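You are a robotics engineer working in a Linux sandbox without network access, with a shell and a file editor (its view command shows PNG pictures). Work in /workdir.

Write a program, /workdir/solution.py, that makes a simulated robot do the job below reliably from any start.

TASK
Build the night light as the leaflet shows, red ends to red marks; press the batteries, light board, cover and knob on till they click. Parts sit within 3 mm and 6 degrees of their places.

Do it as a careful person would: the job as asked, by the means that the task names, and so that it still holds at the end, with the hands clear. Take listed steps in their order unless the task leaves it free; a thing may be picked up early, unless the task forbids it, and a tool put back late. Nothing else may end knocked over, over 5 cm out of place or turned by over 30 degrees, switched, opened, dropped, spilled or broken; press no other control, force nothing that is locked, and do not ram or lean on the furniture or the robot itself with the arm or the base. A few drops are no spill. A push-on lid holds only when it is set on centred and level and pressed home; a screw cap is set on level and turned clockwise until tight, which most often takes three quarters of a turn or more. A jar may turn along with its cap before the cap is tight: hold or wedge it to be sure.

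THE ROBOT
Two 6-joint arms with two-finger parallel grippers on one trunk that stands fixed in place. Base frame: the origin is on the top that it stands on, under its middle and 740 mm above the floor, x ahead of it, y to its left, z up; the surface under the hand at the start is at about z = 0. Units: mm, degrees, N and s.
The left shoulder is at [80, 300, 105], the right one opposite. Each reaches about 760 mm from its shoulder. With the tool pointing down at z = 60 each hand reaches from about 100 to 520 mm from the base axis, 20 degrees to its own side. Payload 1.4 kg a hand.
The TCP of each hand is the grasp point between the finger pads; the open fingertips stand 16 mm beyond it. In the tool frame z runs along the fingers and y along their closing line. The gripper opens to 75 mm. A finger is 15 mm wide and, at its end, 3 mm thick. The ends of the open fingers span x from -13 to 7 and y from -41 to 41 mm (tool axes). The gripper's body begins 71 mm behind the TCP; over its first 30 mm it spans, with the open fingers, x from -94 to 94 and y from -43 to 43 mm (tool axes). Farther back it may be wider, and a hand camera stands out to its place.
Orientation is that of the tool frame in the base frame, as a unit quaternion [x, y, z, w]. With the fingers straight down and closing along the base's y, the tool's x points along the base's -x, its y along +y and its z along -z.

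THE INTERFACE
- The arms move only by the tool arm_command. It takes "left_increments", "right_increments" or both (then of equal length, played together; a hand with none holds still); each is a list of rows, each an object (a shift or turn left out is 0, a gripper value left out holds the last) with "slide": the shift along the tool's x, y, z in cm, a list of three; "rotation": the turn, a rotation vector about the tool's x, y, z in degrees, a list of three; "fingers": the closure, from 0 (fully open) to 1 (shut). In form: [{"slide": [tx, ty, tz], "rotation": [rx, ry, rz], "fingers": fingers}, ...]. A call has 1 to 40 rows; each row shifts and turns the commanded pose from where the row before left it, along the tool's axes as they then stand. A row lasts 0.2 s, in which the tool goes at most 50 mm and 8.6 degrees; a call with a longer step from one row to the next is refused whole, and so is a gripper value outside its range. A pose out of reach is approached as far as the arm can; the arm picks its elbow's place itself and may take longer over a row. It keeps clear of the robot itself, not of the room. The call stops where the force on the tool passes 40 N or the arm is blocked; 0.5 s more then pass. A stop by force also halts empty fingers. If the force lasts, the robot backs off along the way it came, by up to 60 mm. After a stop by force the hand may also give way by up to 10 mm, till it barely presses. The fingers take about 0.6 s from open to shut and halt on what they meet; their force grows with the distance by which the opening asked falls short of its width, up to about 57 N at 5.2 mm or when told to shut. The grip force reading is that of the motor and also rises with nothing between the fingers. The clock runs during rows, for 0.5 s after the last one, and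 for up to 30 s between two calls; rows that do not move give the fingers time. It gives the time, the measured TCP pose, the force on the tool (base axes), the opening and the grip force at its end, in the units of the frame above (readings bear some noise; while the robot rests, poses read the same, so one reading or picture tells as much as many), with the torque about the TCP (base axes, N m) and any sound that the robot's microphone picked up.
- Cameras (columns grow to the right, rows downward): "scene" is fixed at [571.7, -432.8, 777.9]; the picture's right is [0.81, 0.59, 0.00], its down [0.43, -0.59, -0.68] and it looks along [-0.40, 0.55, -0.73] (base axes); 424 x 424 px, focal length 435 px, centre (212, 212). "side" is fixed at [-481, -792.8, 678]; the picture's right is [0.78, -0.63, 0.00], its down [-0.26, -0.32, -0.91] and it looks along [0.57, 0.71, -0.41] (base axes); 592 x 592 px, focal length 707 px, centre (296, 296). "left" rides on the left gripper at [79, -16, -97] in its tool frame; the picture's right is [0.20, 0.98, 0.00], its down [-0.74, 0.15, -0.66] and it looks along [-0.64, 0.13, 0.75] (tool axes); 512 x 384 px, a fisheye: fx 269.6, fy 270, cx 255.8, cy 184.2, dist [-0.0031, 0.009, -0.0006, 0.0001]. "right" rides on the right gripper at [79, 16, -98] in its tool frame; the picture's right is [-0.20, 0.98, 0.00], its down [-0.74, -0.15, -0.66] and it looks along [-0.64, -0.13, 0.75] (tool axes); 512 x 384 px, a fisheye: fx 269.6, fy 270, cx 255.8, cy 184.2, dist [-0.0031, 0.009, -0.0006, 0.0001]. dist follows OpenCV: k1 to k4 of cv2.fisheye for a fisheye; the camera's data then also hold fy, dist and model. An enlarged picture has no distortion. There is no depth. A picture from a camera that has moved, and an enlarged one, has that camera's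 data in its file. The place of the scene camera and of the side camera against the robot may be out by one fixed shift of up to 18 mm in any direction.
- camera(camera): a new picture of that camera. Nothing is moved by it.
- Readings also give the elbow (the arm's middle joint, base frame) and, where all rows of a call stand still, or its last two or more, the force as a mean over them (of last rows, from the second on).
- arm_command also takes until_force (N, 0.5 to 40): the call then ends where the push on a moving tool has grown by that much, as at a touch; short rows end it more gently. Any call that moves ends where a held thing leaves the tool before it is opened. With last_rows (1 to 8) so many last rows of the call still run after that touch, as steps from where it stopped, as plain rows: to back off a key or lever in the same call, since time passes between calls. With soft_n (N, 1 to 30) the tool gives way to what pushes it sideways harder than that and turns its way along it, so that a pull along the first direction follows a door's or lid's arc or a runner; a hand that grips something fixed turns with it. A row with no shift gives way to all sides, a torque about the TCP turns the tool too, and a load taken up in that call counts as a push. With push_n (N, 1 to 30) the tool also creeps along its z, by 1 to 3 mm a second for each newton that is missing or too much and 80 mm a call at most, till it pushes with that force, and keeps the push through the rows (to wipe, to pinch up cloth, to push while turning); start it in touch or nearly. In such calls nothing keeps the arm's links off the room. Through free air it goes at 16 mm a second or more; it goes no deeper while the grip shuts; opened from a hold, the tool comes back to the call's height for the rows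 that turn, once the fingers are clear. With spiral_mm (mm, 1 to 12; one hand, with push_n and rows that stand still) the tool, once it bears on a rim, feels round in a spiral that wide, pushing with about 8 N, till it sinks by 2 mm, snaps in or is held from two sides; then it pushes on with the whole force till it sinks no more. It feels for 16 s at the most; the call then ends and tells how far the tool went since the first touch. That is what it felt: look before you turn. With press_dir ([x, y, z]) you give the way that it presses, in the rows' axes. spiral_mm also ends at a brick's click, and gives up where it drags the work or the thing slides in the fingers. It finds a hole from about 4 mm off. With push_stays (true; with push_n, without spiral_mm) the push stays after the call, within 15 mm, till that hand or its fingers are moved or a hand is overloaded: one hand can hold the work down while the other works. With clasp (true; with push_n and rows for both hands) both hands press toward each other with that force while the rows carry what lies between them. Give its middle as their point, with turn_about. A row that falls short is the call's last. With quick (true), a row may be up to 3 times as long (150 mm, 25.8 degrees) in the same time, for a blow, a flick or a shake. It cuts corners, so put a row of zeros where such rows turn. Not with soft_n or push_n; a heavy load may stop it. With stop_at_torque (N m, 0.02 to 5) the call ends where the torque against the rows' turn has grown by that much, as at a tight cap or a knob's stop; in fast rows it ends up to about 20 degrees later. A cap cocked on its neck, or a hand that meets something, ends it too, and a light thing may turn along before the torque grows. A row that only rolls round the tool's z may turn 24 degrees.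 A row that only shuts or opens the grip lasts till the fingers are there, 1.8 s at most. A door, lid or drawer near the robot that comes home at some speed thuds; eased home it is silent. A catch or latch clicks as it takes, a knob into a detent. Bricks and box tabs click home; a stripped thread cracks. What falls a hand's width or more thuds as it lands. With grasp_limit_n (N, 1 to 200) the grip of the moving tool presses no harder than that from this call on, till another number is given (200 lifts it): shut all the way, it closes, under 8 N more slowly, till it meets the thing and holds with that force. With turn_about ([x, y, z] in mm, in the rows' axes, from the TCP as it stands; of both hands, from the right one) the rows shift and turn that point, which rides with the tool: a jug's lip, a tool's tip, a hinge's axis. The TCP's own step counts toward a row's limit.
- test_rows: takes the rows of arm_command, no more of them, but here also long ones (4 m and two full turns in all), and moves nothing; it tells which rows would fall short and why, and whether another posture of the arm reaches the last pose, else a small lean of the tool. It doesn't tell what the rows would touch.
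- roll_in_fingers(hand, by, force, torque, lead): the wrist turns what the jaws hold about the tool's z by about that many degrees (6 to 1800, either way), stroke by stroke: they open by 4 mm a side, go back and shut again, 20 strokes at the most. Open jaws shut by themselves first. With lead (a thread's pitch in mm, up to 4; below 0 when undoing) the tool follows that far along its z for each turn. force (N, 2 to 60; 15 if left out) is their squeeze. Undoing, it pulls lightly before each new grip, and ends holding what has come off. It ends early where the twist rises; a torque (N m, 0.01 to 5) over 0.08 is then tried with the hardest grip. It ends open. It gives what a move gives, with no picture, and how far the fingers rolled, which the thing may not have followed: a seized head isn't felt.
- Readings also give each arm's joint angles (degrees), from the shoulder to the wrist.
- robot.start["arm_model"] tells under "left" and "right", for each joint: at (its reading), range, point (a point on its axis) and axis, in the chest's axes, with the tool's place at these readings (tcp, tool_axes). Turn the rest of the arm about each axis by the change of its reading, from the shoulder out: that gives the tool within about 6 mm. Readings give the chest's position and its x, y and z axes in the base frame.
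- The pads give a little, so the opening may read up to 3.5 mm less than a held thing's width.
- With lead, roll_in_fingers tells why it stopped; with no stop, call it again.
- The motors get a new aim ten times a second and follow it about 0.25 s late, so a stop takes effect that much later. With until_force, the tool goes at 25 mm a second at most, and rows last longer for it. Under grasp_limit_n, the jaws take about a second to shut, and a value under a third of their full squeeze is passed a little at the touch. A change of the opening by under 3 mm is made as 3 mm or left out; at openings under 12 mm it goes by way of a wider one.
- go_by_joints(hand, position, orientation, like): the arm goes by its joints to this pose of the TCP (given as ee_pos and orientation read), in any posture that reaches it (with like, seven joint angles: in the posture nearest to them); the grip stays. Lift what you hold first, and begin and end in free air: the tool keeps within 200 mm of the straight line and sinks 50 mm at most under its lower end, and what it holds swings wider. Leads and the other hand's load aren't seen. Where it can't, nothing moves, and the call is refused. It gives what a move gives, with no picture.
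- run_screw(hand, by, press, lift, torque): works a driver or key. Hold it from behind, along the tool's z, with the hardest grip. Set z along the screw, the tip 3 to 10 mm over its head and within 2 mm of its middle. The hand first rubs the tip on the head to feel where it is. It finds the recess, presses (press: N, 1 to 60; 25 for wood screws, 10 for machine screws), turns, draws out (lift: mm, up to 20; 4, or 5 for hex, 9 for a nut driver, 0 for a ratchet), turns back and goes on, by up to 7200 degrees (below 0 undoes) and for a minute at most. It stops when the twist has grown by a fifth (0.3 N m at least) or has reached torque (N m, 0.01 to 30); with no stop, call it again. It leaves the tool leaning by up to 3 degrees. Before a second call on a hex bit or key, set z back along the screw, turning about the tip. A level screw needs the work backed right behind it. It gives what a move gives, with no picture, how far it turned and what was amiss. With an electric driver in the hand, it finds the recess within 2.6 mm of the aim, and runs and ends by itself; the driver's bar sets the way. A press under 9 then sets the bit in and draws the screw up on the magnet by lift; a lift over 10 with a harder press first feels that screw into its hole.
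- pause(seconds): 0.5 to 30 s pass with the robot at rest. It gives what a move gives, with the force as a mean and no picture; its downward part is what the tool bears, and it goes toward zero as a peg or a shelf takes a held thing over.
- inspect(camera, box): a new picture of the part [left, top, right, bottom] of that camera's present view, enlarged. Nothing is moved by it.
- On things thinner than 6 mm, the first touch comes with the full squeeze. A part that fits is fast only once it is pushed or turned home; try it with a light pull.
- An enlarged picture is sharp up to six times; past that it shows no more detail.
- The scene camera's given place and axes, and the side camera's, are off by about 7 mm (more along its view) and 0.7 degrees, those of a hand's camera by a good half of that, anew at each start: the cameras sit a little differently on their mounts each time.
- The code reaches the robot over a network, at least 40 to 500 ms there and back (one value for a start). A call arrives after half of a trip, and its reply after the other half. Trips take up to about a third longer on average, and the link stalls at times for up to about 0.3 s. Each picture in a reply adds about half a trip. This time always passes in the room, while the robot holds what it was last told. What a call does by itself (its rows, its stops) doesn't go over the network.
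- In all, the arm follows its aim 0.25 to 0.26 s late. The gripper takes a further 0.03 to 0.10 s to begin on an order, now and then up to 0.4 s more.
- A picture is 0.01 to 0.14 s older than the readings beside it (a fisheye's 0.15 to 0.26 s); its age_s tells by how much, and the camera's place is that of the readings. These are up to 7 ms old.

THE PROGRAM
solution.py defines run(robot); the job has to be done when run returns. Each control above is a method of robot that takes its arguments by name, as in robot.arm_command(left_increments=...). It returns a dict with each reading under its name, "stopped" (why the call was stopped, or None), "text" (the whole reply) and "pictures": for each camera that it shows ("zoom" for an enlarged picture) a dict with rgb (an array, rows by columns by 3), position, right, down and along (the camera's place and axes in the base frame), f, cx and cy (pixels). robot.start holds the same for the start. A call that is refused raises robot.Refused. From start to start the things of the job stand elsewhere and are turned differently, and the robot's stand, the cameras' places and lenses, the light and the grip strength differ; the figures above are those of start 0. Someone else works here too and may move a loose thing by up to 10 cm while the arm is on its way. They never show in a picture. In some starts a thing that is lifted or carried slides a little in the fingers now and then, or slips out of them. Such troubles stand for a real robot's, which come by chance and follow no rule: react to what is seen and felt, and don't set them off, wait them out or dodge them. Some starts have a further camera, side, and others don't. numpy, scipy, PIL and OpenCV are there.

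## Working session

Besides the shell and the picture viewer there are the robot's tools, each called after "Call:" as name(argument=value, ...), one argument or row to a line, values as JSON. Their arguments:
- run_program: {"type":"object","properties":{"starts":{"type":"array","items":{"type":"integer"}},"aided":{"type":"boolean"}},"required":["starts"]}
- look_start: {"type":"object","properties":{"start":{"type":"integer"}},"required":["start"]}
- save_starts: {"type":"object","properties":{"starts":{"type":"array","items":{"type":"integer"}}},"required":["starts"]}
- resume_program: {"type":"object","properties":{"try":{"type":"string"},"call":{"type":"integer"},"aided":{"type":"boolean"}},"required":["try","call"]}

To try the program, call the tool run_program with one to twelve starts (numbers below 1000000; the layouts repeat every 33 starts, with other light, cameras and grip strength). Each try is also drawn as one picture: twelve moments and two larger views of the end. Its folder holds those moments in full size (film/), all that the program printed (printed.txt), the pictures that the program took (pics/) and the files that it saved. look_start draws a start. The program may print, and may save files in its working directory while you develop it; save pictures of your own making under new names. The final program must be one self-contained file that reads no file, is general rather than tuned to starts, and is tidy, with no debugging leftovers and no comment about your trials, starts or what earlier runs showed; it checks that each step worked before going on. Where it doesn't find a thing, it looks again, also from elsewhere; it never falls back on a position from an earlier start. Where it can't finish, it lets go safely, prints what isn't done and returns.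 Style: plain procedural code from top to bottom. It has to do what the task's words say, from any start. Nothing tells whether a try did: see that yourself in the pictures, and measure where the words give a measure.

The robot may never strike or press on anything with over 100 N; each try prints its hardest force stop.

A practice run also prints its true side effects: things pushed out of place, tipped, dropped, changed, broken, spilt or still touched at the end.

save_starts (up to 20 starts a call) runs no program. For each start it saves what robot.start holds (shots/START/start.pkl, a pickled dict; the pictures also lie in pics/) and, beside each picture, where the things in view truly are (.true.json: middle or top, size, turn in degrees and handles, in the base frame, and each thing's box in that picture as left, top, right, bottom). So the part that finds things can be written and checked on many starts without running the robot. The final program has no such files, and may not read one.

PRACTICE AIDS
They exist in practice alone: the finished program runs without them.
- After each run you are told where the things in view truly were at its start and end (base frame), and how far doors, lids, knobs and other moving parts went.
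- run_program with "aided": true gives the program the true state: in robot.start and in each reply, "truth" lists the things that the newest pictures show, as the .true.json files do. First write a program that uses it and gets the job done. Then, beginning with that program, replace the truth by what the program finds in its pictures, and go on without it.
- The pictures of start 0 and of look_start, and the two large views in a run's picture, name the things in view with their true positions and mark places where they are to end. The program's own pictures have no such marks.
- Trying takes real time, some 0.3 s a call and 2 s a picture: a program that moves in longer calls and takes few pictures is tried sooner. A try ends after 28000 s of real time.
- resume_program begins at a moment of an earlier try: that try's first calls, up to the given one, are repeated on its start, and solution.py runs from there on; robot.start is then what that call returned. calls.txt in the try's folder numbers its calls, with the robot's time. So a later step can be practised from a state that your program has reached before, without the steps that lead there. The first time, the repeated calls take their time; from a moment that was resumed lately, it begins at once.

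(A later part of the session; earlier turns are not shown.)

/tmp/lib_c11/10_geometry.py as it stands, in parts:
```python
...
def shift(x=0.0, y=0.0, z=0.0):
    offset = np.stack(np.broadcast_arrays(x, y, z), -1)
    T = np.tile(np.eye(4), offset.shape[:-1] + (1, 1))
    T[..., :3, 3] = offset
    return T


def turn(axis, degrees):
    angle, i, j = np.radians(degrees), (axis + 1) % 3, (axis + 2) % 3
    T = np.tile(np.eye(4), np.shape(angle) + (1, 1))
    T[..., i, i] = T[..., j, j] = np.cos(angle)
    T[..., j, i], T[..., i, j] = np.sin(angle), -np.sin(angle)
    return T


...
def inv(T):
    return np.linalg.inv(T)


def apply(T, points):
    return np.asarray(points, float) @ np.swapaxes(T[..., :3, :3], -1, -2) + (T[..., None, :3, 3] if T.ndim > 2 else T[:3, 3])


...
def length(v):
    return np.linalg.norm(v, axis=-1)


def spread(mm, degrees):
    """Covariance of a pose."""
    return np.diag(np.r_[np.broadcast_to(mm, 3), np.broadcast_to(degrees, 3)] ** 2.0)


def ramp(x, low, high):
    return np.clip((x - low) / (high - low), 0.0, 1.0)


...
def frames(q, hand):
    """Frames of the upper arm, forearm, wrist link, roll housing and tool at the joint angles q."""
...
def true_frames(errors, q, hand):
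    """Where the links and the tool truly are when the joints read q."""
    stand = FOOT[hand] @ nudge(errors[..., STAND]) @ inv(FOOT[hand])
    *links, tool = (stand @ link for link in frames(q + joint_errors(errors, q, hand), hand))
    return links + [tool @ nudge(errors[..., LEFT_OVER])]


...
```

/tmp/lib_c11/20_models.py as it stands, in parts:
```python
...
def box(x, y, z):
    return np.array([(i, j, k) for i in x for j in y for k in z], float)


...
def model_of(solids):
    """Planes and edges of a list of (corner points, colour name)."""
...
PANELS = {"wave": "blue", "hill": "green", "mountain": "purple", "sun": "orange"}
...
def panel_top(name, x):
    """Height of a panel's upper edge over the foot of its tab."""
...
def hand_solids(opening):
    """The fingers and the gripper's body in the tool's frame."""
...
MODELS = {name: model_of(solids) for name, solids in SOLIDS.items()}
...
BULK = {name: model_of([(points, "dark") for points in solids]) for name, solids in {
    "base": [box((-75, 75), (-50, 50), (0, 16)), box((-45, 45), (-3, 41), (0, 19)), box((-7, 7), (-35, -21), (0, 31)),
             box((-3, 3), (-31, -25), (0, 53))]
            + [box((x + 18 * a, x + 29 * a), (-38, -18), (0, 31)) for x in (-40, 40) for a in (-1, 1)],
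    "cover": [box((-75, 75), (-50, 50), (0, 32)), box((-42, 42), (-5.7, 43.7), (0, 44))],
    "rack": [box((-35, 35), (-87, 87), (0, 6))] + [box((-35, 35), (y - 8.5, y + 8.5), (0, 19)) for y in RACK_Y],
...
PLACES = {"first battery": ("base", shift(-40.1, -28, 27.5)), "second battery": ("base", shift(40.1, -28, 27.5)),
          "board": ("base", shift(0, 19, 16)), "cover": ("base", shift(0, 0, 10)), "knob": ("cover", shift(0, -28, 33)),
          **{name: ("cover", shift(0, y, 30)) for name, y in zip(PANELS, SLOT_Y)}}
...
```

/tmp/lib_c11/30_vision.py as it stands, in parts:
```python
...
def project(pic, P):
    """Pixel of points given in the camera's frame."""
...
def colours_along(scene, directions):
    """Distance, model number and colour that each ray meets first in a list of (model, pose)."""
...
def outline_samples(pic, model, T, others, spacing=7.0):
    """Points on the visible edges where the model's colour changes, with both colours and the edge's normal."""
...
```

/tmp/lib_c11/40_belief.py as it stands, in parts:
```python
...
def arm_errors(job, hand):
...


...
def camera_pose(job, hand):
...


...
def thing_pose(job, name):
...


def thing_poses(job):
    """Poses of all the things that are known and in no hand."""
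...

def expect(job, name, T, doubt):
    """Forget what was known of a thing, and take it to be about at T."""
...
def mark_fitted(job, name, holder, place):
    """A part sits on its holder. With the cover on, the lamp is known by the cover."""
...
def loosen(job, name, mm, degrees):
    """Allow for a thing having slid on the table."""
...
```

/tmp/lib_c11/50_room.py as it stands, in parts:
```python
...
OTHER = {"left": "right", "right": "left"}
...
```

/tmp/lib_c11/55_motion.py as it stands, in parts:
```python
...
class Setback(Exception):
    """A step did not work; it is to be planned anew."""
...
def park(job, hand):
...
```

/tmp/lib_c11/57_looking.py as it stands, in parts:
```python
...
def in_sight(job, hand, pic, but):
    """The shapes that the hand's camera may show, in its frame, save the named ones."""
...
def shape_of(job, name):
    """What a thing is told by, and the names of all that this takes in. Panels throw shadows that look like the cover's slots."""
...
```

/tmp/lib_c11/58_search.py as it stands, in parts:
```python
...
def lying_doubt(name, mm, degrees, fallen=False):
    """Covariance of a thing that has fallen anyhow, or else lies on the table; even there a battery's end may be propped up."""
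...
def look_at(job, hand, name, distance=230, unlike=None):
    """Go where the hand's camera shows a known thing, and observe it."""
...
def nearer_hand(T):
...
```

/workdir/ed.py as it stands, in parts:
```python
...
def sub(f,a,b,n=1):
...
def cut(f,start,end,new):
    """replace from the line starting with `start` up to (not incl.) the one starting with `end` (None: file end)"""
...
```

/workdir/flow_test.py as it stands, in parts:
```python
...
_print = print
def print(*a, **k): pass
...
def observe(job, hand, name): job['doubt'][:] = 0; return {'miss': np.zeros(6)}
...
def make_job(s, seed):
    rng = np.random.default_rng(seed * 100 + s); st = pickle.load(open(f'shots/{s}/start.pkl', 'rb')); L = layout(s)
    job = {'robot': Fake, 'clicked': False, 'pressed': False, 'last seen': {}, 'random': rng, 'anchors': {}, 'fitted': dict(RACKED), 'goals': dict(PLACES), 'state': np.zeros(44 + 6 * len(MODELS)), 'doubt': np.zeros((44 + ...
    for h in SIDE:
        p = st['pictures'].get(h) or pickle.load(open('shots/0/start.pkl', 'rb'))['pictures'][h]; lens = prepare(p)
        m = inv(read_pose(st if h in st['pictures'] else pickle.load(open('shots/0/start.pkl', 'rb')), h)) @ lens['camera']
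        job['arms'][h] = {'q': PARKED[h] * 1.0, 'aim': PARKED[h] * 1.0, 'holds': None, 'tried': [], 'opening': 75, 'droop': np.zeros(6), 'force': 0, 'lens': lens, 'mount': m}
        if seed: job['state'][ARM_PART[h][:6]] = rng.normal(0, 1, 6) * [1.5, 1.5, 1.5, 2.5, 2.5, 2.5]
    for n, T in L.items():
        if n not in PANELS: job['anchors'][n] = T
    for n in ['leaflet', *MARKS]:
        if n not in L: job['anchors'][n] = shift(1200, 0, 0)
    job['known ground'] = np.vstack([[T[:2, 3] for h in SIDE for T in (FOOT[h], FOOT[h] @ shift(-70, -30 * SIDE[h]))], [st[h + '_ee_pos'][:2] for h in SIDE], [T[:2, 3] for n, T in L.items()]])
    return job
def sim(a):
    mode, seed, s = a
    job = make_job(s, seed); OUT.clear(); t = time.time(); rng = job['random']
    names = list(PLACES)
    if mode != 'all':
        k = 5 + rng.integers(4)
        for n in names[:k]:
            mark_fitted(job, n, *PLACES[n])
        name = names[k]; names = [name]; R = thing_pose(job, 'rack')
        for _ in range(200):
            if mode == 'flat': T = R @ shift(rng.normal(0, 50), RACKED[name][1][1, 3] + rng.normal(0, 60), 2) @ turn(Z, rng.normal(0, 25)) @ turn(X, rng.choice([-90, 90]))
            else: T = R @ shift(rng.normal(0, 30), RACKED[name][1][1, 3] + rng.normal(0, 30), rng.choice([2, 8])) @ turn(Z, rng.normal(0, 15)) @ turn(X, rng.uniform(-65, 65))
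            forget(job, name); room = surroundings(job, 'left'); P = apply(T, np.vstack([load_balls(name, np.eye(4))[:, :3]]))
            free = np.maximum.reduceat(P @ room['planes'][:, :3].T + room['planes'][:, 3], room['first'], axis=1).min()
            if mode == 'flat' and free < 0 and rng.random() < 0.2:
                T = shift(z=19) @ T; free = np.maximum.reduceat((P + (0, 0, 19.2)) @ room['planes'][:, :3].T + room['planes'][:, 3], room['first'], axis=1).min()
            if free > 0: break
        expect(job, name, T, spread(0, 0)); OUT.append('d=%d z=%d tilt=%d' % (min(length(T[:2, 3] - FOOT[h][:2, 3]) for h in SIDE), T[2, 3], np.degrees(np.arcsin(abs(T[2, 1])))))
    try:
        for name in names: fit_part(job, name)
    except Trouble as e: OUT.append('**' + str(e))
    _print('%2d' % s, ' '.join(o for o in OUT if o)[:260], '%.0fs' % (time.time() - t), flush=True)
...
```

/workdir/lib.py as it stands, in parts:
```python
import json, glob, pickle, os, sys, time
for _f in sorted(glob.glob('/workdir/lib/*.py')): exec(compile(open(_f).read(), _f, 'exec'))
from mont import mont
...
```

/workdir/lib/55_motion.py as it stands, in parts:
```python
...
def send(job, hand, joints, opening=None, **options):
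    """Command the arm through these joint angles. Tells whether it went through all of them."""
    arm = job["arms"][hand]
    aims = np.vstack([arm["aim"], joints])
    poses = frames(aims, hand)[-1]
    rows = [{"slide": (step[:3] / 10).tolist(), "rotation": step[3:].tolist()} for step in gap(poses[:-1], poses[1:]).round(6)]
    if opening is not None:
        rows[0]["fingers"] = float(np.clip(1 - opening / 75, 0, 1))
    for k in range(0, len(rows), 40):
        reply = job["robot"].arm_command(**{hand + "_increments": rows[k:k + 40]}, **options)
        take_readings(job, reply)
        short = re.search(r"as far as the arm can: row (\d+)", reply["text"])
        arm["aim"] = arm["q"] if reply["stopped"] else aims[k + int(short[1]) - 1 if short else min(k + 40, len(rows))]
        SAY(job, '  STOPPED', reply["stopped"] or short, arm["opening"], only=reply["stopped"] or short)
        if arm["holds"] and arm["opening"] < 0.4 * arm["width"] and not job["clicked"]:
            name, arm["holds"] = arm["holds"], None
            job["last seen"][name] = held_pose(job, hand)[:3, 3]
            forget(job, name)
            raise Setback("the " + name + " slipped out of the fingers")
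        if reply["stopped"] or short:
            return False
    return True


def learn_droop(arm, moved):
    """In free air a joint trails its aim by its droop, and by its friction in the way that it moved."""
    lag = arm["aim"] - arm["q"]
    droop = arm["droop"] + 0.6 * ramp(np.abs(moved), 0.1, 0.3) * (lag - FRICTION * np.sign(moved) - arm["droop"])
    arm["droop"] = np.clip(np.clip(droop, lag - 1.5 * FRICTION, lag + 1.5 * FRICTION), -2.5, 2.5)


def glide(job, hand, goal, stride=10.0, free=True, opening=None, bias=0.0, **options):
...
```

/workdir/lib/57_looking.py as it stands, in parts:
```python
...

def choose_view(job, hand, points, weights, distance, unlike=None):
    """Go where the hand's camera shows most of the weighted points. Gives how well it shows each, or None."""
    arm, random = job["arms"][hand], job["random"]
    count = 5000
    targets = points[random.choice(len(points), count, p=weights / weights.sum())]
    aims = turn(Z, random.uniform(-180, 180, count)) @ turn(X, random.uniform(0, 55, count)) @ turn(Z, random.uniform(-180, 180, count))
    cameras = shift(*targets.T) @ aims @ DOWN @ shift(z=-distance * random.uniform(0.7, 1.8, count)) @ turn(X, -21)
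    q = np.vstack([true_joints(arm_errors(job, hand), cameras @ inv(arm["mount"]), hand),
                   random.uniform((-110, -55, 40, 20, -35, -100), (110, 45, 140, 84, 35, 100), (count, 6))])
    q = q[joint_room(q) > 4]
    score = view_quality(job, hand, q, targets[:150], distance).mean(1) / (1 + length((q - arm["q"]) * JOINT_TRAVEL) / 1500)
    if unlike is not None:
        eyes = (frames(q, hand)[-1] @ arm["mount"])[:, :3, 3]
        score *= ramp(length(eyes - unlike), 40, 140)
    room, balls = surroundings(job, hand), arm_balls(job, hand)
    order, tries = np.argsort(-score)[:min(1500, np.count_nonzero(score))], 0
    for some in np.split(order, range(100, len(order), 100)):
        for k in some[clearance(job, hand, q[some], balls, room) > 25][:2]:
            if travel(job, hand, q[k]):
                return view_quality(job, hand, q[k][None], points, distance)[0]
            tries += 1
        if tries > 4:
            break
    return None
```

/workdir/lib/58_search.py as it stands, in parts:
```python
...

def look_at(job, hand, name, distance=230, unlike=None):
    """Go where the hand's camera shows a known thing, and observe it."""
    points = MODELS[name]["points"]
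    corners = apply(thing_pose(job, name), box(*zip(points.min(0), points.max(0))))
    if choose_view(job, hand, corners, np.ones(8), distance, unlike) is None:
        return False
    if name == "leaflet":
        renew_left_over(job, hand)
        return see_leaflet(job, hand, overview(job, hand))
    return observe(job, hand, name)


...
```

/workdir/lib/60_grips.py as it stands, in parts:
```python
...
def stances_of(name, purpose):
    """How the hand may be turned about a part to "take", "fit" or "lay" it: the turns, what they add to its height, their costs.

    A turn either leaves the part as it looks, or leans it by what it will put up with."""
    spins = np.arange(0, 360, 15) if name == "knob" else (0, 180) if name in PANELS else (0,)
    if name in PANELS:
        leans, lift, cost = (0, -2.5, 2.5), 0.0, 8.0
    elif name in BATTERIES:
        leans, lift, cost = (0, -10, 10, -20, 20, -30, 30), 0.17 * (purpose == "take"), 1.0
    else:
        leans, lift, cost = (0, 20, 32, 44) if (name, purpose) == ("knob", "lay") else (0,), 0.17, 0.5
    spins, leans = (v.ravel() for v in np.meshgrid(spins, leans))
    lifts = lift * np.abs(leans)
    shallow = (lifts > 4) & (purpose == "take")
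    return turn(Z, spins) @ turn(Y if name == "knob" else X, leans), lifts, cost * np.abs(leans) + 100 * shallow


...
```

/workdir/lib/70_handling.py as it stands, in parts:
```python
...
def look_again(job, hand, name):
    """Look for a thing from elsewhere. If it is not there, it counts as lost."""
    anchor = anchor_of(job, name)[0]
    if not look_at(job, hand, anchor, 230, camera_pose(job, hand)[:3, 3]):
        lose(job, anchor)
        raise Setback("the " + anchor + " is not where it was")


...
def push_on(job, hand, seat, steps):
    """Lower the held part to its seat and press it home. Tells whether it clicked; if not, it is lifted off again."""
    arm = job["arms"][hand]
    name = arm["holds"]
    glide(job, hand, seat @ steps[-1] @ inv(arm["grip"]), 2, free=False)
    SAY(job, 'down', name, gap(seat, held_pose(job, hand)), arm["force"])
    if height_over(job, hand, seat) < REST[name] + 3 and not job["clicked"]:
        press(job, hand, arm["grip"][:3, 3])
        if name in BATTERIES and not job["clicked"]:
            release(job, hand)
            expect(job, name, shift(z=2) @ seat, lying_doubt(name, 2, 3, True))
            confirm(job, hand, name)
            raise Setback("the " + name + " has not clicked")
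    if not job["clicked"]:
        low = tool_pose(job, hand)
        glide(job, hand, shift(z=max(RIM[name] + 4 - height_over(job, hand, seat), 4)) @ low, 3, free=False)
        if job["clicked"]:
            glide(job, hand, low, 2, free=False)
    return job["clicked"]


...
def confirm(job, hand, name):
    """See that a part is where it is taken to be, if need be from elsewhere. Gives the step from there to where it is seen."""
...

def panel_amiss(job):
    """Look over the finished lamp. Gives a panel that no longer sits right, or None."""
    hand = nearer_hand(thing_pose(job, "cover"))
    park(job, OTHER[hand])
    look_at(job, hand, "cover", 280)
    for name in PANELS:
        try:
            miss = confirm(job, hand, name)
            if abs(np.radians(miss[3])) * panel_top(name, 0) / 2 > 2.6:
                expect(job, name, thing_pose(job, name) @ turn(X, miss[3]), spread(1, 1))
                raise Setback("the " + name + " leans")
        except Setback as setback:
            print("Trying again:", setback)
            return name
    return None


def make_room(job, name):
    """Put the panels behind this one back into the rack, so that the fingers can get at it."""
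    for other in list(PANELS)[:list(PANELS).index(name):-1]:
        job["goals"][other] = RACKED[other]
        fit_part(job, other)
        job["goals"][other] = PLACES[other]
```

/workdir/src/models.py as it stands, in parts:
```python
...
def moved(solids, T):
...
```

```bash
cd /workdir && python3 - <<'E'
from ed import *
# 1: the record of the aim
sub('55','''        arm["aim"] = arm["q"] if reply["stopped"] else aims[k + int(short[1]) - 1 if short else min(k + 40, len(rows))]
''','''        arm["aim"] = arm["q"] if reply["stopped"] else aims[min(k + 40, len(rows))]
        if short and not reply["stopped"]:
            arm["aim"] = np.clip(arm["q"], *np.sort(aims[k + int(short[1]) - 1:][:2], axis=0))
''')
sub('55','''    """Command the arm through these joint angles. Tells whether it went through all of them."""
''','''    """Command the arm through these joint angles. Tells whether it went through all of them.

    A stop leaves the aim where the arm is; a row that falls short leaves it somewhere along that row."""
''')
sub('55','''    """In free air a joint trails its aim by its droop, and by its friction in the way that it moved."""
''','''    """In free air a joint trails its aim by its droop, and by its friction in the way that it moved.

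    If it seems to trail by much without any force, the aim is not what it was taken to be."""
    if length(arm["force"]) < 5:
        arm["aim"] = np.clip(arm["aim"], arm["q"] - 1.2, arm["q"] + 1.2)
''')
# 3: wedged battery
sub('70','''            expect(job, name, shift(z=2) @ seat, lying_doubt(name, 2, 3, True))
            confirm(job, hand, name)
''','''            expect(job, name, shift(z=2) @ seat, lying_doubt(name, 4, 3, True))
            loosen(job, "base", 4, 3)
            confirm(job, hand, name)
            confirm(job, hand, "base")
''')
# 2: no 30 degree lean at the fit
sub('60','''        leans, lift, cost = (0, -10, 10, -20, 20, -30, 30), 0.17 * (purpose == "take"), 1.0
''','''        leans, lift, cost = (0, -10, 10, -20, 20) + (-30, 30) * (purpose != "fit"), 0.17 * (purpose == "take"), 1.0
''')
E
for s in 1 2 3 4 5; do timeout 280 python3 flow_test.py all $s 0 2 28 31 2>&1 | sort -n | cut -c1-150; done
```

```text
                                                                  ~~~~~~~~~~^^^^^^^^^^^^^^^^^
                                                            ~~~~~~^^^^^^^^^^^^^^^^^^^^^^^
                       ~~~~~^^^^^^^^^^^^^^^^^^^^^^^^^^^^^^^^^^^^^^^^^^^^^^^^^^^^^^^^^^^^^^^^^^^^^^^^^^^^^^^^^^^^^^^^^^^^^^^^^^^^^
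                       ~~~~~~~~^^^^^^^^^^^
                    ~~~~^^^^^^^^^^^^^^^
                 ~~~~~^^^^^^^^^^^^^^^^^^^^^^^^^^^^^^^^^^^^^^^^^^^^^^^^^^^^^^^^^^^^^^^^^^^^^^^^^^^^^^^^^
                ~~~~~~~~~~^^^^^^^^^^^^^^^^^^^^^^^^^^^^^^^^^
           ~~~~~~~~~~~~~~^^^^^^^^^^^^
           ~~~~~~~~~~~~~~~~~~~~~~~~~~~~~~~~~~~~~~~~~~~~~~~~~~~~~~~^^
       ~~~~~~^^^^^^^^^^^^^^
    approach(job, hand, anchor, lambda: tool_at(RISE[name]), opening)
    def grasp(job, name, pick): WIDTH[0] = pick['grip']['width']; real_grasp(job, name, pick)
    for name in names: fit_part(job, name)
    go(job, hand, hover(), opening)
    grasp(job, name, pick)
    if joint_room(q) < 0 or not (park(job, OTHER[hand]) and travel(job, hand, q, opening)):
    if length(arm["force"]) < 5:
    if stops and swing(job, hand, stops, 25.0 if job["arms"][hand]["holds"] else 40.0, opening=opening):
    learn_droop(arm, moved / 5)
    raise self._value
    result = (True, func(*args, **kwds))
    return list(map(*args))
    return np.linalg.norm(v, axis=-1)
    return self._map_async(func, iterable, mapstar, chunksize).get()
    return sqrt(add.reduce(s, axis=axis, keepdims=keepdims))
    take(job, name)
    with Pool(2) as p: p.map(sim, [(sys.argv[1], int(sys.argv[2]), s) for s in ([int(a) for a in sys.argv[3:]] or range(33))], 1)
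    ~~^^^^^^^^^^^^^^^^^^^^^^^^^^^^^
    ~~~~^^^^^^^^^^^
    ~~~~~^^^^^^^^^^^^^^^^^
    ~~~~~~~~^^^^^^^^^^^^^^^^^^^^^^^^^^^^^^^^^^^^^^^^^^^^^^^^^^^^^^^^^
    ~~~~~~~~~~~^^^^^^^^^^^^^^^^
  File "/workdir/flow_test.py", line 19, in grasp
  File "/workdir/flow_test.py", line 57, in sim
  File "/workdir/flow_test.py", line 61, in <module>
  File "/workdir/lib/10_geometry.py", line 63, in length
  File "/workdir/lib/55_motion.py", line 105, in swing
  File "/workdir/lib/55_motion.py", line 120, in travel
  File "/workdir/lib/55_motion.py", line 61, in learn_droop
  File "/workdir/lib/70_handling.py", line 146, in take
  File "/workdir/lib/70_handling.py", line 28, in go
  File "/workdir/lib/70_handling.py", line 415, in fit_part
  File "/workdir/lib/70_handling.py", line 42, in approach
  File "/workdir/lib/70_handling.py", line 75, in grasp
"""
"""
The above exception was the direct cause of the following exception:
Traceback (most recent call last):
Traceback (most recent call last):
multiprocessing.pool.RemoteTraceback: 
numpy.exceptions.AxisError: axis -1 is out of bounds for array of dimension 0
numpy.exceptions.AxisError: axis -1 is out of bounds for array of dimension 0


                                                                  ~~~~~~~~~~^^^^^^^^^^^^^^^^^
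                                                            ~~~~~~^^^^^^^^^^^^^^^^^^^^^^^
                       ~~~~~^^^^^^^^^^^^^^^^^^^^^^^^^^^^^^^^^^^^^^^^^^^^^^^^^^^^^^^^^^^^^^^^^^^^^^^^^^^^^^^^^^^^^^^^^^^^^^^^^^^^^
                       ~~~~~~~~^^^^^^^^^^^
                    ~~~~^^^^^^^^^^^^^^^
                 ~~~~~^^^^^^^^^^^^^^^^^^^^^^^^^^^^^^^^^^^^^^^^^^^^^^^^^^^^^^^^^^^^^^^^^^^^^^^^^^^^^^^^^
                ~~~~~~~~~~^^^^^^^^^^^^^^^^^^^^^^^^^^^^^^^^^
           ~~~~~~~~~~~~~~^^^^^^^^^^^^
           ~~~~~~~~~~~~~~~~~~~~~~~~~~~~~~~~~~~~~~~~~~~~~~~~~~~~~~~^^
       ~~~~~~^^^^^^^^^^^^^^
    approach(job, hand, anchor, lambda: tool_at(RISE[name]), opening)
    def grasp(job, name, pick): WIDTH[0] = pick['grip']['width']; real_grasp(job, name, pick)
    for name in names: fit_part(job, name)
    go(job, hand, hover(), opening)
    grasp(job, name, pick)
    if joint_room(q) < 0 or not (park(job, OTHER[hand]) and travel(job, hand, q, opening)):
    if length(arm["force"]) < 5:
    if stops and swing(job, hand, stops, 25.0 if job["arms"][hand]["holds"] else 40.0, opening=opening):
    learn_droop(arm, moved / 5)
    raise self._value
    result = (True, func(*args, **kwds))
    return list(map(*args))
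    return np.linalg.norm(v, axis=-1)
    return self._map_async(func, iterable, mapstar, chunksize).get()
    return sqrt(add.reduce(s, axis=axis, keepdims=keepdims))
    take(job, name)
    with Pool(2) as p: p.map(sim, [(sys.argv[1], int(sys.argv[2]), s) for s in ([int(a) for a in sys.argv[3:]] or range(33))], 1)
    ~~^^^^^^^^^^^^^^^^^^^^^^^^^^^^^
    ~~~~^^^^^^^^^^^
    ~~~~~^^^^^^^^^^^^^^^^^
    ~~~~~~~~^^^^^^^^^^^^^^^^^^^^^^^^^^^^^^^^^^^^^^^^^^^^^^^^^^^^^^^^^
    ~~~~~~~~~~~^^^^^^^^^^^^^^^^
  File "/workdir/flow_test.py", line 19, in grasp
  File "/workdir/flow_test.py", line 57, in sim
  File "/workdir/flow_test.py", line 61, in <module>
  File "/workdir/lib/10_geometry.py", line 63, in length
  File "/workdir/lib/55_motion.py", line 105, in swing
  File "/workdir/lib/55_motion.py", line 120, in travel
  File "/workdir/lib/55_motion.py", line 61, in learn_droop
  File "/workdir/lib/70_handling.py", line 146, in take
  File "/workdir/lib/70_handling.py", line 28, in go
  File "/workdir/lib/70_handling.py", line 415, in fit_part
  File "/workdir/lib/70_handling.py", line 42, in approach
  File "/workdir/lib/70_handling.py", line 75, in grasp
"""
"""
The above exception was the direct cause of the following exception:
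Traceback (most recent call last):
Traceback (most recent call last):
multiprocessing.pool.RemoteTraceback: 
numpy.exceptions.AxisError: axis -1 is out of bounds for array of dimension 0
numpy.exceptions.AxisError: axis -1 is out of bounds for array of dimension 0


                                                                  ~~~~~~~~~~^^^^^^^^^^^^^^^^^
                                                            ~~~~~~^^^^^^^^^^^^^^^^^^^^^^^
                       ~~~~~^^^^^^^^^^^^^^^^^^^^^^^^^^^^^^^^^^^^^^^^^^^^^^^^^^^^^^^^^^^^^^^^^^^^^^^^^^^^^^^^^^^^^^^^^^^^^^^^^^^^^
                       ~~~~~~~~^^^^^^^^^^^
                    ~~~~^^^^^^^^^^^^^^^
                 ~~~~~^^^^^^^^^^^^^^^^^^^^^^^^^^^^^^^^^^^^^^^^^^^^^^^^^^^^^^^^^^^^^^^^^^^^^^^^^^^^^^^^^
                ~~~~~~~~~~^^^^^^^^^^^^^^^^^^^^^^^^^^^^^^^^^
           ~~~~~~~~~~~~~~^^^^^^^^^^^^
           ~~~~~~~~~~~~~~~~~~~~~~~~~~~~~~~~~~~~~~~~~~~~~~~~~~~~~~~^^
       ~~~~~~^^^^^^^^^^^^^^
    approach(job, hand, anchor, lambda: tool_at(RISE[name]), opening)
    def grasp(job, name, pick): WIDTH[0] = pick['grip']['width']; real_grasp(job, name, pick)
    for name in names: fit_part(job, name)
    go(job, hand, hover(), opening)
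    grasp(job, name, pick)
    if joint_room(q) < 0 or not (park(job, OTHER[hand]) and travel(job, hand, q, opening)):
    if length(arm["force"]) < 5:
    if stops and swing(job, hand, stops, 25.0 if job["arms"][hand]["holds"] else 40.0, opening=opening):
    learn_droop(arm, moved / 5)
    raise self._value
    result = (True, func(*args, **kwds))
    return list(map(*args))
    return np.linalg.norm(v, axis=-1)
    return self._map_async(func, iterable, mapstar, chunksize).get()
    return sqrt(add.reduce(s, axis=axis, keepdims=keepdims))
    take(job, name)
    with Pool(2) as p: p.map(sim, [(sys.argv[1], int(sys.argv[2]), s) for s in ([int(a) for a in sys.argv[3:]] or range(33))], 1)
    ~~^^^^^^^^^^^^^^^^^^^^^^^^^^^^^
    ~~~~^^^^^^^^^^^
    ~~~~~^^^^^^^^^^^^^^^^^
    ~~~~~~~~^^^^^^^^^^^^^^^^^^^^^^^^^^^^^^^^^^^^^^^^^^^^^^^^^^^^^^^^^
    ~~~~~~~~~~~^^^^^^^^^^^^^^^^
  File "/workdir/flow_test.py", line 19, in grasp
  File "/workdir/flow_test.py", line 57, in sim
  File "/workdir/flow_test.py", line 61, in <module>
  File "/workdir/lib/10_geometry.py", line 63, in length
  File "/workdir/lib/55_motion.py", line 105, in swing
  File "/workdir/lib/55_motion.py", line 120, in travel
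  File "/workdir/lib/55_motion.py", line 61, in learn_droop
  File "/workdir/lib/70_handling.py", line 146, in take
  File "/workdir/lib/70_handling.py", line 28, in go
  File "/workdir/lib/70_handling.py", line 415, in fit_part
  File "/workdir/lib/70_handling.py", line 42, in approach
  File "/workdir/lib/70_handling.py", line 75, in grasp
"""
"""
The above exception was the direct cause of the following exception:
Traceback (most recent call last):
Traceback (most recent call last):
multiprocessing.pool.RemoteTraceback: 
numpy.exceptions.AxisError: axis -1 is out of bounds for array of dimension 0
numpy.exceptions.AxisError: axis -1 is out of bounds for array of dimension 0


                                                                  ~~~~~~~~~~^^^^^^^^^^^^^^^^^
                                                            ~~~~~~^^^^^^^^^^^^^^^^^^^^^^^
                       ~~~~~^^^^^^^^^^^^^^^^^^^^^^^^^^^^^^^^^^^^^^^^^^^^^^^^^^^^^^^^^^^^^^^^^^^^^^^^^^^^^^^^^^^^^^^^^^^^^^^^^^^^^
                       ~~~~~~~~^^^^^^^^^^^
                    ~~~~^^^^^^^^^^^^^^^
                 ~~~~~^^^^^^^^^^^^^^^^^^^^^^^^^^^^^^^^^^^^^^^^^^^^^^^^^^^^^^^^^^^^^^^^^^^^^^^^^^^^^^^^^
                ~~~~~~~~~~^^^^^^^^^^^^^^^^^^^^^^^^^^^^^^^^^
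           ~~~~~~~~~~~~~~^^^^^^^^^^^^
           ~~~~~~~~~~~~~~~~~~~~~~~~~~~~~~~~~~~~~~~~~~~~~~~~~~~~~~~^^
       ~~~~~~^^^^^^^^^^^^^^
    approach(job, hand, anchor, lambda: tool_at(RISE[name]), opening)
    def grasp(job, name, pick): WIDTH[0] = pick['grip']['width']; real_grasp(job, name, pick)
    for name in names: fit_part(job, name)
    go(job, hand, hover(), opening)
    grasp(job, name, pick)
    if joint_room(q) < 0 or not (park(job, OTHER[hand]) and travel(job, hand, q, opening)):
    if length(arm["force"]) < 5:
    if stops and swing(job, hand, stops, 25.0 if job["arms"][hand]["holds"] else 40.0, opening=opening):
    learn_droop(arm, moved / 5)
    raise self._value
    result = (True, func(*args, **kwds))
    return list(map(*args))
    return np.linalg.norm(v, axis=-1)
    return self._map_async(func, iterable, mapstar, chunksize).get()
    return sqrt(add.reduce(s, axis=axis, keepdims=keepdims))
    take(job, name)
    with Pool(2) as p: p.map(sim, [(sys.argv[1], int(sys.argv[2]), s) for s in ([int(a) for a in sys.argv[3:]] or range(33))], 1)
    ~~^^^^^^^^^^^^^^^^^^^^^^^^^^^^^
    ~~~~^^^^^^^^^^^
    ~~~~~^^^^^^^^^^^^^^^^^
    ~~~~~~~~^^^^^^^^^^^^^^^^^^^^^^^^^^^^^^^^^^^^^^^^^^^^^^^^^^^^^^^^^
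    ~~~~~~~~~~~^^^^^^^^^^^^^^^^
  File "/workdir/flow_test.py", line 19, in grasp
  File "/workdir/flow_test.py", line 57, in sim
  File "/workdir/flow_test.py", line 61, in <module>
  File "/workdir/lib/10_geometry.py", line 63, in length
  File "/workdir/lib/55_motion.py", line 105, in swing
  File "/workdir/lib/55_motion.py", line 120, in travel
  File "/workdir/lib/55_motion.py", line 61, in learn_droop
  File "/workdir/lib/70_handling.py", line 146, in take
  File "/workdir/lib/70_handling.py", line 28, in go
  File "/workdir/lib/70_handling.py", line 415, in fit_part
  File "/workdir/lib/70_handling.py", line 42, in approach
  File "/workdir/lib/70_handling.py", line 75, in grasp
"""
"""
The above exception was the direct cause of the following exception:
Traceback (most recent call last):
Traceback (most recent call last):
multiprocessing.pool.RemoteTraceback: 
numpy.exceptions.AxisError: axis -1 is out of bounds for array of dimension 0
numpy.exceptions.AxisError: axis -1 is out of bounds for array of dimension 0


                                                                  ~~~~~~~~~~^^^^^^^^^^^^^^^^^
                                                            ~~~~~~^^^^^^^^^^^^^^^^^^^^^^^
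                       ~~~~~^^^^^^^^^^^^^^^^^^^^^^^^^^^^^^^^^^^^^^^^^^^^^^^^^^^^^^^^^^^^^^^^^^^^^^^^^^^^^^^^^^^^^^^^^^^^^^^^^^^^^
                       ~~~~~~~~^^^^^^^^^^^
                    ~~~~^^^^^^^^^^^^^^^
                 ~~~~~^^^^^^^^^^^^^^^^^^^^^^^^^^^^^^^^^^^^^^^^^^^^^^^^^^^^^^^^^^^^^^^^^^^^^^^^^^^^^^^^^
                ~~~~~~~~~~^^^^^^^^^^^^^^^^^^^^^^^^^^^^^^^^^
           ~~~~~~~~~~~~~~^^^^^^^^^^^^
           ~~~~~~~~~~~~~~~~~~~~~~~~~~~~~~~~~~~~~~~~~~~~~~~~~~~~~~~^^
       ~~~~~~^^^^^^^^^^^^^^
    approach(job, hand, anchor, lambda: tool_at(RISE[name]), opening)
    def grasp(job, name, pick): WIDTH[0] = pick['grip']['width']; real_grasp(job, name, pick)
    for name in names: fit_part(job, name)
    go(job, hand, hover(), opening)
    grasp(job, name, pick)
    if joint_room(q) < 0 or not (park(job, OTHER[hand]) and travel(job, hand, q, opening)):
    if length(arm["force"]) < 5:
    if stops and swing(job, hand, stops, 25.0 if job["arms"][hand]["holds"] else 40.0, opening=opening):
    learn_droop(arm, moved / 5)
    raise self._value
    result = (True, func(*args, **kwds))
    return list(map(*args))
    return np.linalg.norm(v, axis=-1)
    return self._map_async(func, iterable, mapstar, chunksize).get()
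    return sqrt(add.reduce(s, axis=axis, keepdims=keepdims))
    take(job, name)
    with Pool(2) as p: p.map(sim, [(sys.argv[1], int(sys.argv[2]), s) for s in ([int(a) for a in sys.argv[3:]] or range(33))], 1)
    ~~^^^^^^^^^^^^^^^^^^^^^^^^^^^^^
    ~~~~^^^^^^^^^^^
    ~~~~~^^^^^^^^^^^^^^^^^
    ~~~~~~~~^^^^^^^^^^^^^^^^^^^^^^^^^^^^^^^^^^^^^^^^^^^^^^^^^^^^^^^^^
    ~~~~~~~~~~~^^^^^^^^^^^^^^^^
  File "/workdir/flow_test.py", line 19, in grasp
  File "/workdir/flow_test.py", line 57, in sim
  File "/workdir/flow_test.py", line 61, in <module>
  File "/workdir/lib/10_geometry.py", line 63, in length
  File "/workdir/lib/55_motion.py", line 105, in swing
  File "/workdir/lib/55_motion.py", line 120, in travel
  File "/workdir/lib/55_motion.py", line 61, in learn_droop
  File "/workdir/lib/70_handling.py", line 146, in take
  File "/workdir/lib/70_handling.py", line 28, in go
  File "/workdir/lib/70_handling.py", line 415, in fit_part
  File "/workdir/lib/70_handling.py", line 42, in approach
  File "/workdir/lib/70_handling.py", line 75, in grasp
"""
"""
The above exception was the direct cause of the following exception:
Traceback (most recent call last):
Traceback (most recent call last):
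multiprocessing.pool.RemoteTraceback: 
numpy.exceptions.AxisError: axis -1 is out of bounds for array of dimension 0
numpy.exceptions.AxisError: axis -1 is out of bounds for array of dimension 0
```

```bash
cd /workdir
sed -i "s/'force': 0,/'force': np.zeros(3),/" flow_test.py
for s in 1 2 3 4 5; do timeout 280 python3 flow_test.py all $s 0 2 28 31 2>&1 | tail -5 | sort -n | cut -c1-150; done
```

```text
 0 fir:l128 sec:l130 boa:l-62~ boa:l132 cov:l144 kno:l146 wav:l140 (cover0) hil:r136 (cover1) mou:l123 (cover0) sun:l125 (cover0) 12s
 2 fir:l109 sec:l128 boa:l124 cov:l146 kno:l138 wav:l140 (cover1) hil:l133 (cover1) mou:r119 (cover0) sun:r120 (cover0) 9s
28 fir:l3~ fir:l146 sec:l115 boa:l132 cov:l146 kno:l146 wav:l140 (cover0) hil:l130 (cover0) mou:l123 (cover0) sun:l138 (cover0) 14s
31 fir:l118 sec:l-5~ sec:l134 boa:l128 cov:l146 kno:l146 wav:l140 (cover0) hil:l135 (cover0) mou:l123 (cover0) sun:l134 (cover0) 11s
 0 fir:l128 sec:l128 boa:l-62~ boa:l132 cov:l144 kno:l146 wav:l140 (cover0) hil:l130 (cover0) mou:l123 (cover0) sun:l123 (cover0) 12s
 2 fir:l109 sec:l128 boa:l127 cov:l146 kno:l141 wav:l140 (cover0) hil:l136 (cover1) mou:r119 (cover0) sun:r120 (cover0) 9s
28 fir:l3~ fir:l137 sec:l115 boa:l132 cov:l146 kno:l146 wav:l140 (cover0) hil:l130 (cover0) mou:l123 (cover0) sun:l138 (cover0) 16s
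31 fir:l124 sec:l-5~ sec:l130 boa:l132 cov:l146 kno:l146 wav:l140 (cover0) hil:l136 (cover0) mou:l123 (cover0) sun:l136 (cover0) 13s
 0 fir:l128 sec:l126 boa:l-62~ boa:l132 cov:l144 kno:l146 wav:l140 (cover0) hil:l130 (cover0) mou:l123 (cover1) sun:l120 (cover0) 12s
 2 fir:l111 sec:l128 boa:l128 cov:l146 kno:l141 wav:l140 (cover0) hil:l136 (cover1) mou:r119 (cover0) sun:r120 (cover0) 8s
28 fir:l3~ fir:l146 sec:l115 boa:l132 cov:l146 kno:l146 wav:l140 (cover0) hil:l130 (cover0) mou:l123 (cover0) sun:l137 (cover0) 17s
31 fir:l124 sec:l-5~ sec:l134 boa:l132 cov:l146 kno:l146 wav:l140 (cover0) hil:l136 (cover0) mou:l123 (cover0) sun:l138 (cover0) 12s
 0 fir:l128 sec:l128 boa:l-62~ boa:l132 cov:l144 kno:l146 wav:l140 (cover0) hil:r134 (cover1) mou:l123 (cover1) sun:l122 (cover0) 12s
 2 fir:l118 sec:l128 boa:l128 cov:l146 kno:l142 wav:l140 (cover1) hil:l136 (cover0) mou:l128 (cover1) sun:l123 (cover1) 10s
28 fir:l3~ fir:l136 sec:l115 boa:l132 cov:l146 kno:l146 wav:l140 (cover0) hil:l130 (cover0) mou:l123 (cover0) sun:l138 (cover0) 13s
31 fir:l118 sec:l-5~ sec:l134 boa:l132 cov:l146 kno:l146 wav:l140 (cover0) hil:l133 (cover0) mou:l123 (cover0) sun:l134 (cover0) 11s
 0 fir:l128 sec:l122 boa:l-62~ boa:l132 cov:l144 kno:l146 wav:l140 (cover0) hil:l130 (cover0) mou:l123 (cover0) sun:l125 (cover0) 12s
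 2 fir:l109 sec:l120 boa:l128 cov:l146 kno:l144 wav:l140 (cover1) hil:l133 (cover1) mou:r119 (cover0) sun:r120 (cover0) 9s
28 fir:l3~ fir:l146 sec:l115 boa:l132 cov:l146 kno:l146 wav:l140 (cover0) hil:l130 (cover0) mou:l123 (cover0) sun:l134 (cover0) 13s
31 fir:l124 sec:l-5~ sec:l134 boa:l130 cov:l146 kno:l146 wav:l140 (cover0) hil:l136 (cover0) mou:l123 (cover0) sun:l135 (cover0) 11s
```

```bash
cd /workdir && python3 - <<'E'
from ed import *
sub('57','''def choose_view(job, hand, points, weights, distance, unlike=None):
    """Go where the hand's camera shows most of the weighted points. Gives how well it shows each, or None."""
''','''def unhidden(job, name, eyes):
    """The share of a thing's upper half that no other thing hides from each of these places."""
    points, own = apply(thing_pose(job, name), MODELS[name]["points"]), shape_of(job, name)[1]
    points = points[points[:, Z] >= np.median(points[:, Z])]
    others = [(BULK[other], T) for other, T in thing_poses(job).items() if other not in own]
    return np.mean([colours_along([(model, shift(*-point) @ T) for model, T in others], eyes - point)[0] > 1
                    for point in points[::1 + len(points) // 12]], 0)


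def choose_view(job, hand, points, weights, distance, favour=None):
    """Go where the hand's camera shows most of the weighted points. Gives how well it shows each, or None.

    favour(eyes) rates the places of the camera as such."""
''')
sub('57','''    if unlike is not None:
        eyes = (frames(q, hand)[-1] @ arm["mount"])[:, :3, 3]
        score *= ramp(length(eyes - unlike), 40, 140)
''','''    if favour:
        score *= favour((true_frames(arm_errors(job, hand), q, hand)[-1] @ arm["mount"])[:, :3, 3])
''')
sub('58','''def look_at(job, hand, name, distance=230, unlike=None):
    """Go where the hand's camera shows a known thing, and observe it."""
    points = MODELS[name]["points"]
    corners = apply(thing_pose(job, name), box(*zip(points.min(0), points.max(0))))
    if choose_view(job, hand, corners, np.ones(8), distance, unlike) is None:
''','''def look_at(job, hand, name, distance=230):
    """Go to another place from which the hand's camera shows a known thing, and observe it."""
    points, eye = MODELS[name]["points"], camera_pose(job, hand)[:3, 3]
    corners = apply(thing_pose(job, name), box(*zip(points.min(0), points.max(0))))

    def favour(eyes):
        return ramp(length(eyes - eye), 40, 140) * (0.02 + unhidden(job, name, eyes) ** 2)

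    if choose_view(job, hand, corners, np.ones(8), distance, favour) is None:
''')
import re,glob
for f in glob.glob('lib/*.py'):
    s=open(f).read(); t=s.replace(', 230, camera_pose(job, hand)[:3, 3])',')')
    if s!=t: open(f,'w').write(t); print(f)
cut('70','def panel_amiss(job):','def make_room(job, name):','''def panel_amiss(job):
    """Look over the finished lamp. Gives a panel that no longer sits right, or None. One that stays hidden is passed over."""
    hand = nearer_hand(thing_pose(job, "cover"))

    def shows(name):
        return unhidden(job, name, camera_pose(job, hand)[None, :3, 3]) > 0.6

    park(job, OTHER[hand])
    look_at(job, hand, "wave", 260)
    observe(job, hand, "cover")
    for name in PANELS:
        if not shows(name):
            look_at(job, hand, name)
        try:
            lean = confirm(job, hand, name)[3] if shows(name) else 0
            if abs(np.radians(lean)) * panel_top(name, 0) / 2 > 2.6:
                expect(job, name, thing_pose(job, name) @ turn(X, lean), spread(1, 1))
                raise Setback("the " + name + " leans")
        except Setback as setback:
            print("Trying again:", setback)
            return name
    return None


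''')
E
grep -n "look_at(" lib/*.py; cat ed.py; cat devlib/exp11.py; sed -n '/^def panel_amiss/,$p' lib/70_handling.py | tail -14
```

```text
lib/58_search.py
lib/70_handling.py
lib/58_search.py:169:        if not any(look_at(job, hand, name) for _ in range(2)):
lib/58_search.py:261:def look_at(job, hand, name, distance=230):
lib/58_search.py:288:    any(look_at(job, nearer_hand(thing_pose(job, "leaflet")), "leaflet", 450) for _ in range(3))
lib/70_handling.py:35:    if not look_at(job, hand, anchor):
lib/70_handling.py:381:        fit = fit or look_at(job, hand, name)
lib/70_handling.py:430:    look_at(job, hand, "wave", 260)
lib/70_handling.py:434:            look_at(job, hand, name)
import os
os.chdir('/workdir')
def sub(f,a,b,n=1):
    f = f if '/' in f else [os.path.join('lib',x) for x in sorted(os.listdir('lib')) if x.startswith(f)][0]
    s=open(f).read(); assert s.count(a)>=1,(f,a); open(f,'w').write(s.replace(a,b) if n==0 else s.replace(a,b,n))
def cut(f,start,end,new):
    """replace from the line starting with `start` up to (not incl.) the one starting with `end` (None: file end)"""
    f = f if '/' in f else [os.path.join('lib',x) for x in sorted(os.listdir('lib')) if x.startswith(f)][0]
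    s=open(f).read(); i=s.index(start); j=len(s) if end is None else s.index(end,i+1)
    open(f,'w').write(s[:i]+new+s[j:])


# ---------------------------------------------------------------- go on from a kept moment (practice only)
def resumed(robot):
    import pickle, glob
    here = np.array(robot.start['left_ee_pos'] + robot.start['right_ee_pos'])
    best = None
    for f in glob.glob('/workdir/runs/%s/log.pkl' % RUNS):
        L = pickle.load(open(f, 'rb'))
        for key in L['jobs']:
            r = [e[2] for e in L['log'][:key[0] + 1] if 'left_ee_pos' in e[2]][-1]
            d = length(np.array(r['left_ee_pos'] + r['right_ee_pos']) - here) + abs(r['time_s'] - robot.start['time_s']) / 20
            if best is None or d < best[0]: best = d, f, key, L['jobs'][key]
    print('resumed', best[1].split('/')[-2], best[2], '%.1f' % best[0])
    job = {'goals': dict(PLACES), 'clicked': False, 'pressed': False, **pickle.loads(best[3]), 'robot': robot}
    for arm in job['arms'].values(): arm.setdefault('tried', [])
    return job, next(n for n in PLACES if not at_place(job, n))
def run(robot):
    job, name = resumed(robot)
    try:
        fit_part(job, name); print('fitted', name)
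    except Trouble as trouble:
        print('Stopped:', trouble)
RUNS = '032_*'
        except Setback as setback:
            print("Trying again:", setback)
            return name
    return None


def make_room(job, name):
    """Put the panels behind this one back into the rack, so that the fingers can get at it."""
    for other in list(PANELS)[:list(PANELS).index(name):-1]:
        job["goals"][other] = RACKED[other]
        fit_part(job, other)
        job["goals"][other] = PLACES[other]
```

```bash
cd /workdir && cat > t.py <<'E'
src=open('flow_test.py').read()
exec(src[:src.index('def sim(a)')])
def one(s):
    job=make_job(s,1)
    for n in PLACES: mark_fitted(job,n,*PLACES[n])
    hand=nearer_hand(thing_pose(job,'cover')); t=time.time()
    ok=look_at(job,hand,'wave',260)
    eye=camera_pose(job,hand)[None,:3,3]
    out=['%.2f'%unhidden(job,n,eye)[0] for n in PANELS]
    # outline points in a zoom picture
    cnt=[]
    for n in PANELS:
        T=inv(camera_pose(job,hand))@thing_pose(job,n); lens=job['arms'][hand]['lens']
        uv=project(lens,apply(T,MODELS[n]['points'])); side=np.clip(np.ptp(uv,axis=0).max()+24,56,300)
        pic={**lens,'hand':(model_of(hand_solids(75)),inv(job['arms'][hand]['mount']))}
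        k=512/side
        cnt.append(len(outline_samples(pic,MODELS[n],T,in_sight(job,hand,pic,[n]),7/k)['P']))
    _print(s,hand,bool(ok),out,cnt,apply(inv(thing_pose(job,'cover')),eye)[0].round(),'%.1fs'%(time.time()-t),flush=True)
with Pool(2) as p: p.map(one,range(33),1)
E
timeout 500 python3 t.py 2>&1 | tail -34 | sort -n
```

```text
0 left True ['1.00', '1.00', '1.00', '1.00'] [77, 71, 69, 65] [-45.  18. 322.] 0.7s
1 left True ['1.00', '1.00', '1.00', '1.00'] [72, 38, 70, 67] [-82.  30. 275.] 0.7s
2 left True ['1.00', '1.00', '1.00', '1.00'] [152, 51, 37, 20] [ 30.   2. 240.] 0.7s
3 left True ['1.00', '1.00', '1.00', '1.00'] [76, 73, 70, 54] [-84.  22. 312.] 0.7s
4 left True ['1.00', '0.42', '0.45', '1.00'] [110, 79, 47, 14] [   6. -102.  285.] 0.7s
5 left True ['1.00', '0.42', '0.45', '1.00'] [112, 81, 82, 72] [ -53. -133.  278.] 0.6s
6 left True ['1.00', '0.75', '0.45', '1.00'] [104, 75, 83, 30] [ 45. -62. 303.] 0.5s
7 left True ['1.00', '1.00', '1.00', '1.00'] [77, 144, 54, 72] [ 50.  14. 336.] 0.6s
8 right True ['1.00', '1.00', '1.00', '1.00'] [78, 76, 72, 63] [-86.  20. 304.] 0.6s
9 right True ['1.00', '0.42', '0.45', '1.00'] [112, 82, 93, 68] [   1. -126.  248.] 0.8s
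10 left True ['1.00', '1.00', '0.73', '1.00'] [90, 68, 75, 79] [-53. -22. 320.] 0.6s
11 right True ['1.00', '1.00', '1.00', '1.00'] [72, 28, 72, 76] [ 21.  -6. 323.] 0.7s
12 right True ['1.00', '0.42', '0.55', '1.00'] [126, 79, 87, 88] [ -82. -113.  256.] 0.8s
13 right True ['1.00', '1.00', '0.45', '1.00'] [106, 76, 64, 33] [-13. -22. 303.] 0.7s
14 right True ['1.00', '0.42', '0.45', '1.00'] [111, 83, 84, 63] [ -18. -159.  221.] 0.9s
15 left True ['1.00', '1.00', '0.73', '1.00'] [114, 77, 85, 91] [113. -19. 295.] 0.7s
16 left True ['0.83', '0.75', '0.91', '1.00'] [37, 47, 58, 56] [-91.  50. 364.] 0.7s
17 right True ['1.00', '1.00', '0.45', '1.00'] [59, 68, 66, 30] [ 74. -38. 336.] 0.6s
18 left True ['1.00', '1.00', '1.00', '1.00'] [84, 86, 59, 66] [148.  16. 284.] 0.5s
19 right True ['1.00', '1.00', '1.00', '1.00'] [74, 71, 111, 70] [-14.  26. 299.] 1.0s
20 right True ['1.00', '0.42', '0.55', '1.00'] [103, 72, 63, 72] [-89. -71. 311.] 0.4s
21 right True ['1.00', '1.00', '0.45', '1.00'] [54, 68, 73, 21] [ 67. -31. 280.] 0.4s
22 right True ['1.00', '1.00', '1.00', '1.00'] [75, 62, 69, 69] [ 18.  28. 300.] 0.7s
23 right True ['1.00', '1.00', '0.73', '1.00'] [65, 47, 76, 83] [-21. -16. 350.] 0.6s
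24 left True ['1.00', '1.00', '1.00', '1.00'] [90, 78, 52, 66] [ 83.   7. 310.] 0.8s
25 right True ['1.00', '1.00', '1.00', '1.00'] [85, 85, 42, 62] [121.  11. 290.] 0.5s
26 right True ['1.00', '1.00', '0.45', '1.00'] [48, 73, 77, 11] [-50. -36. 311.] 0.7s
27 right True ['1.00', '1.00', '1.00', '1.00'] [72, 65, 67, 32] [-28.  21. 333.] 0.7s
28 left True ['1.00', '1.00', '1.00', '1.00'] [68, 67, 23, 59] [ 16.   7. 338.] 0.6s
29 right True ['1.00', '0.75', '0.45', '1.00'] [102, 71, 61, 23] [ 68. -58. 309.] 0.6s
30 left True ['0.83', '1.00', '1.00', '1.00'] [69, 30, 21, 68] [-45.  40. 338.] 0.6s
31 left True ['1.00', '0.75', '0.45', '1.00'] [102, 77, 81, 38] [ -5. -60. 299.] 0.6s
32 right True ['1.00', '0.50', '0.45', '1.00'] [105, 74, 80, 78] [100. -81. 293.] 0.5s
```

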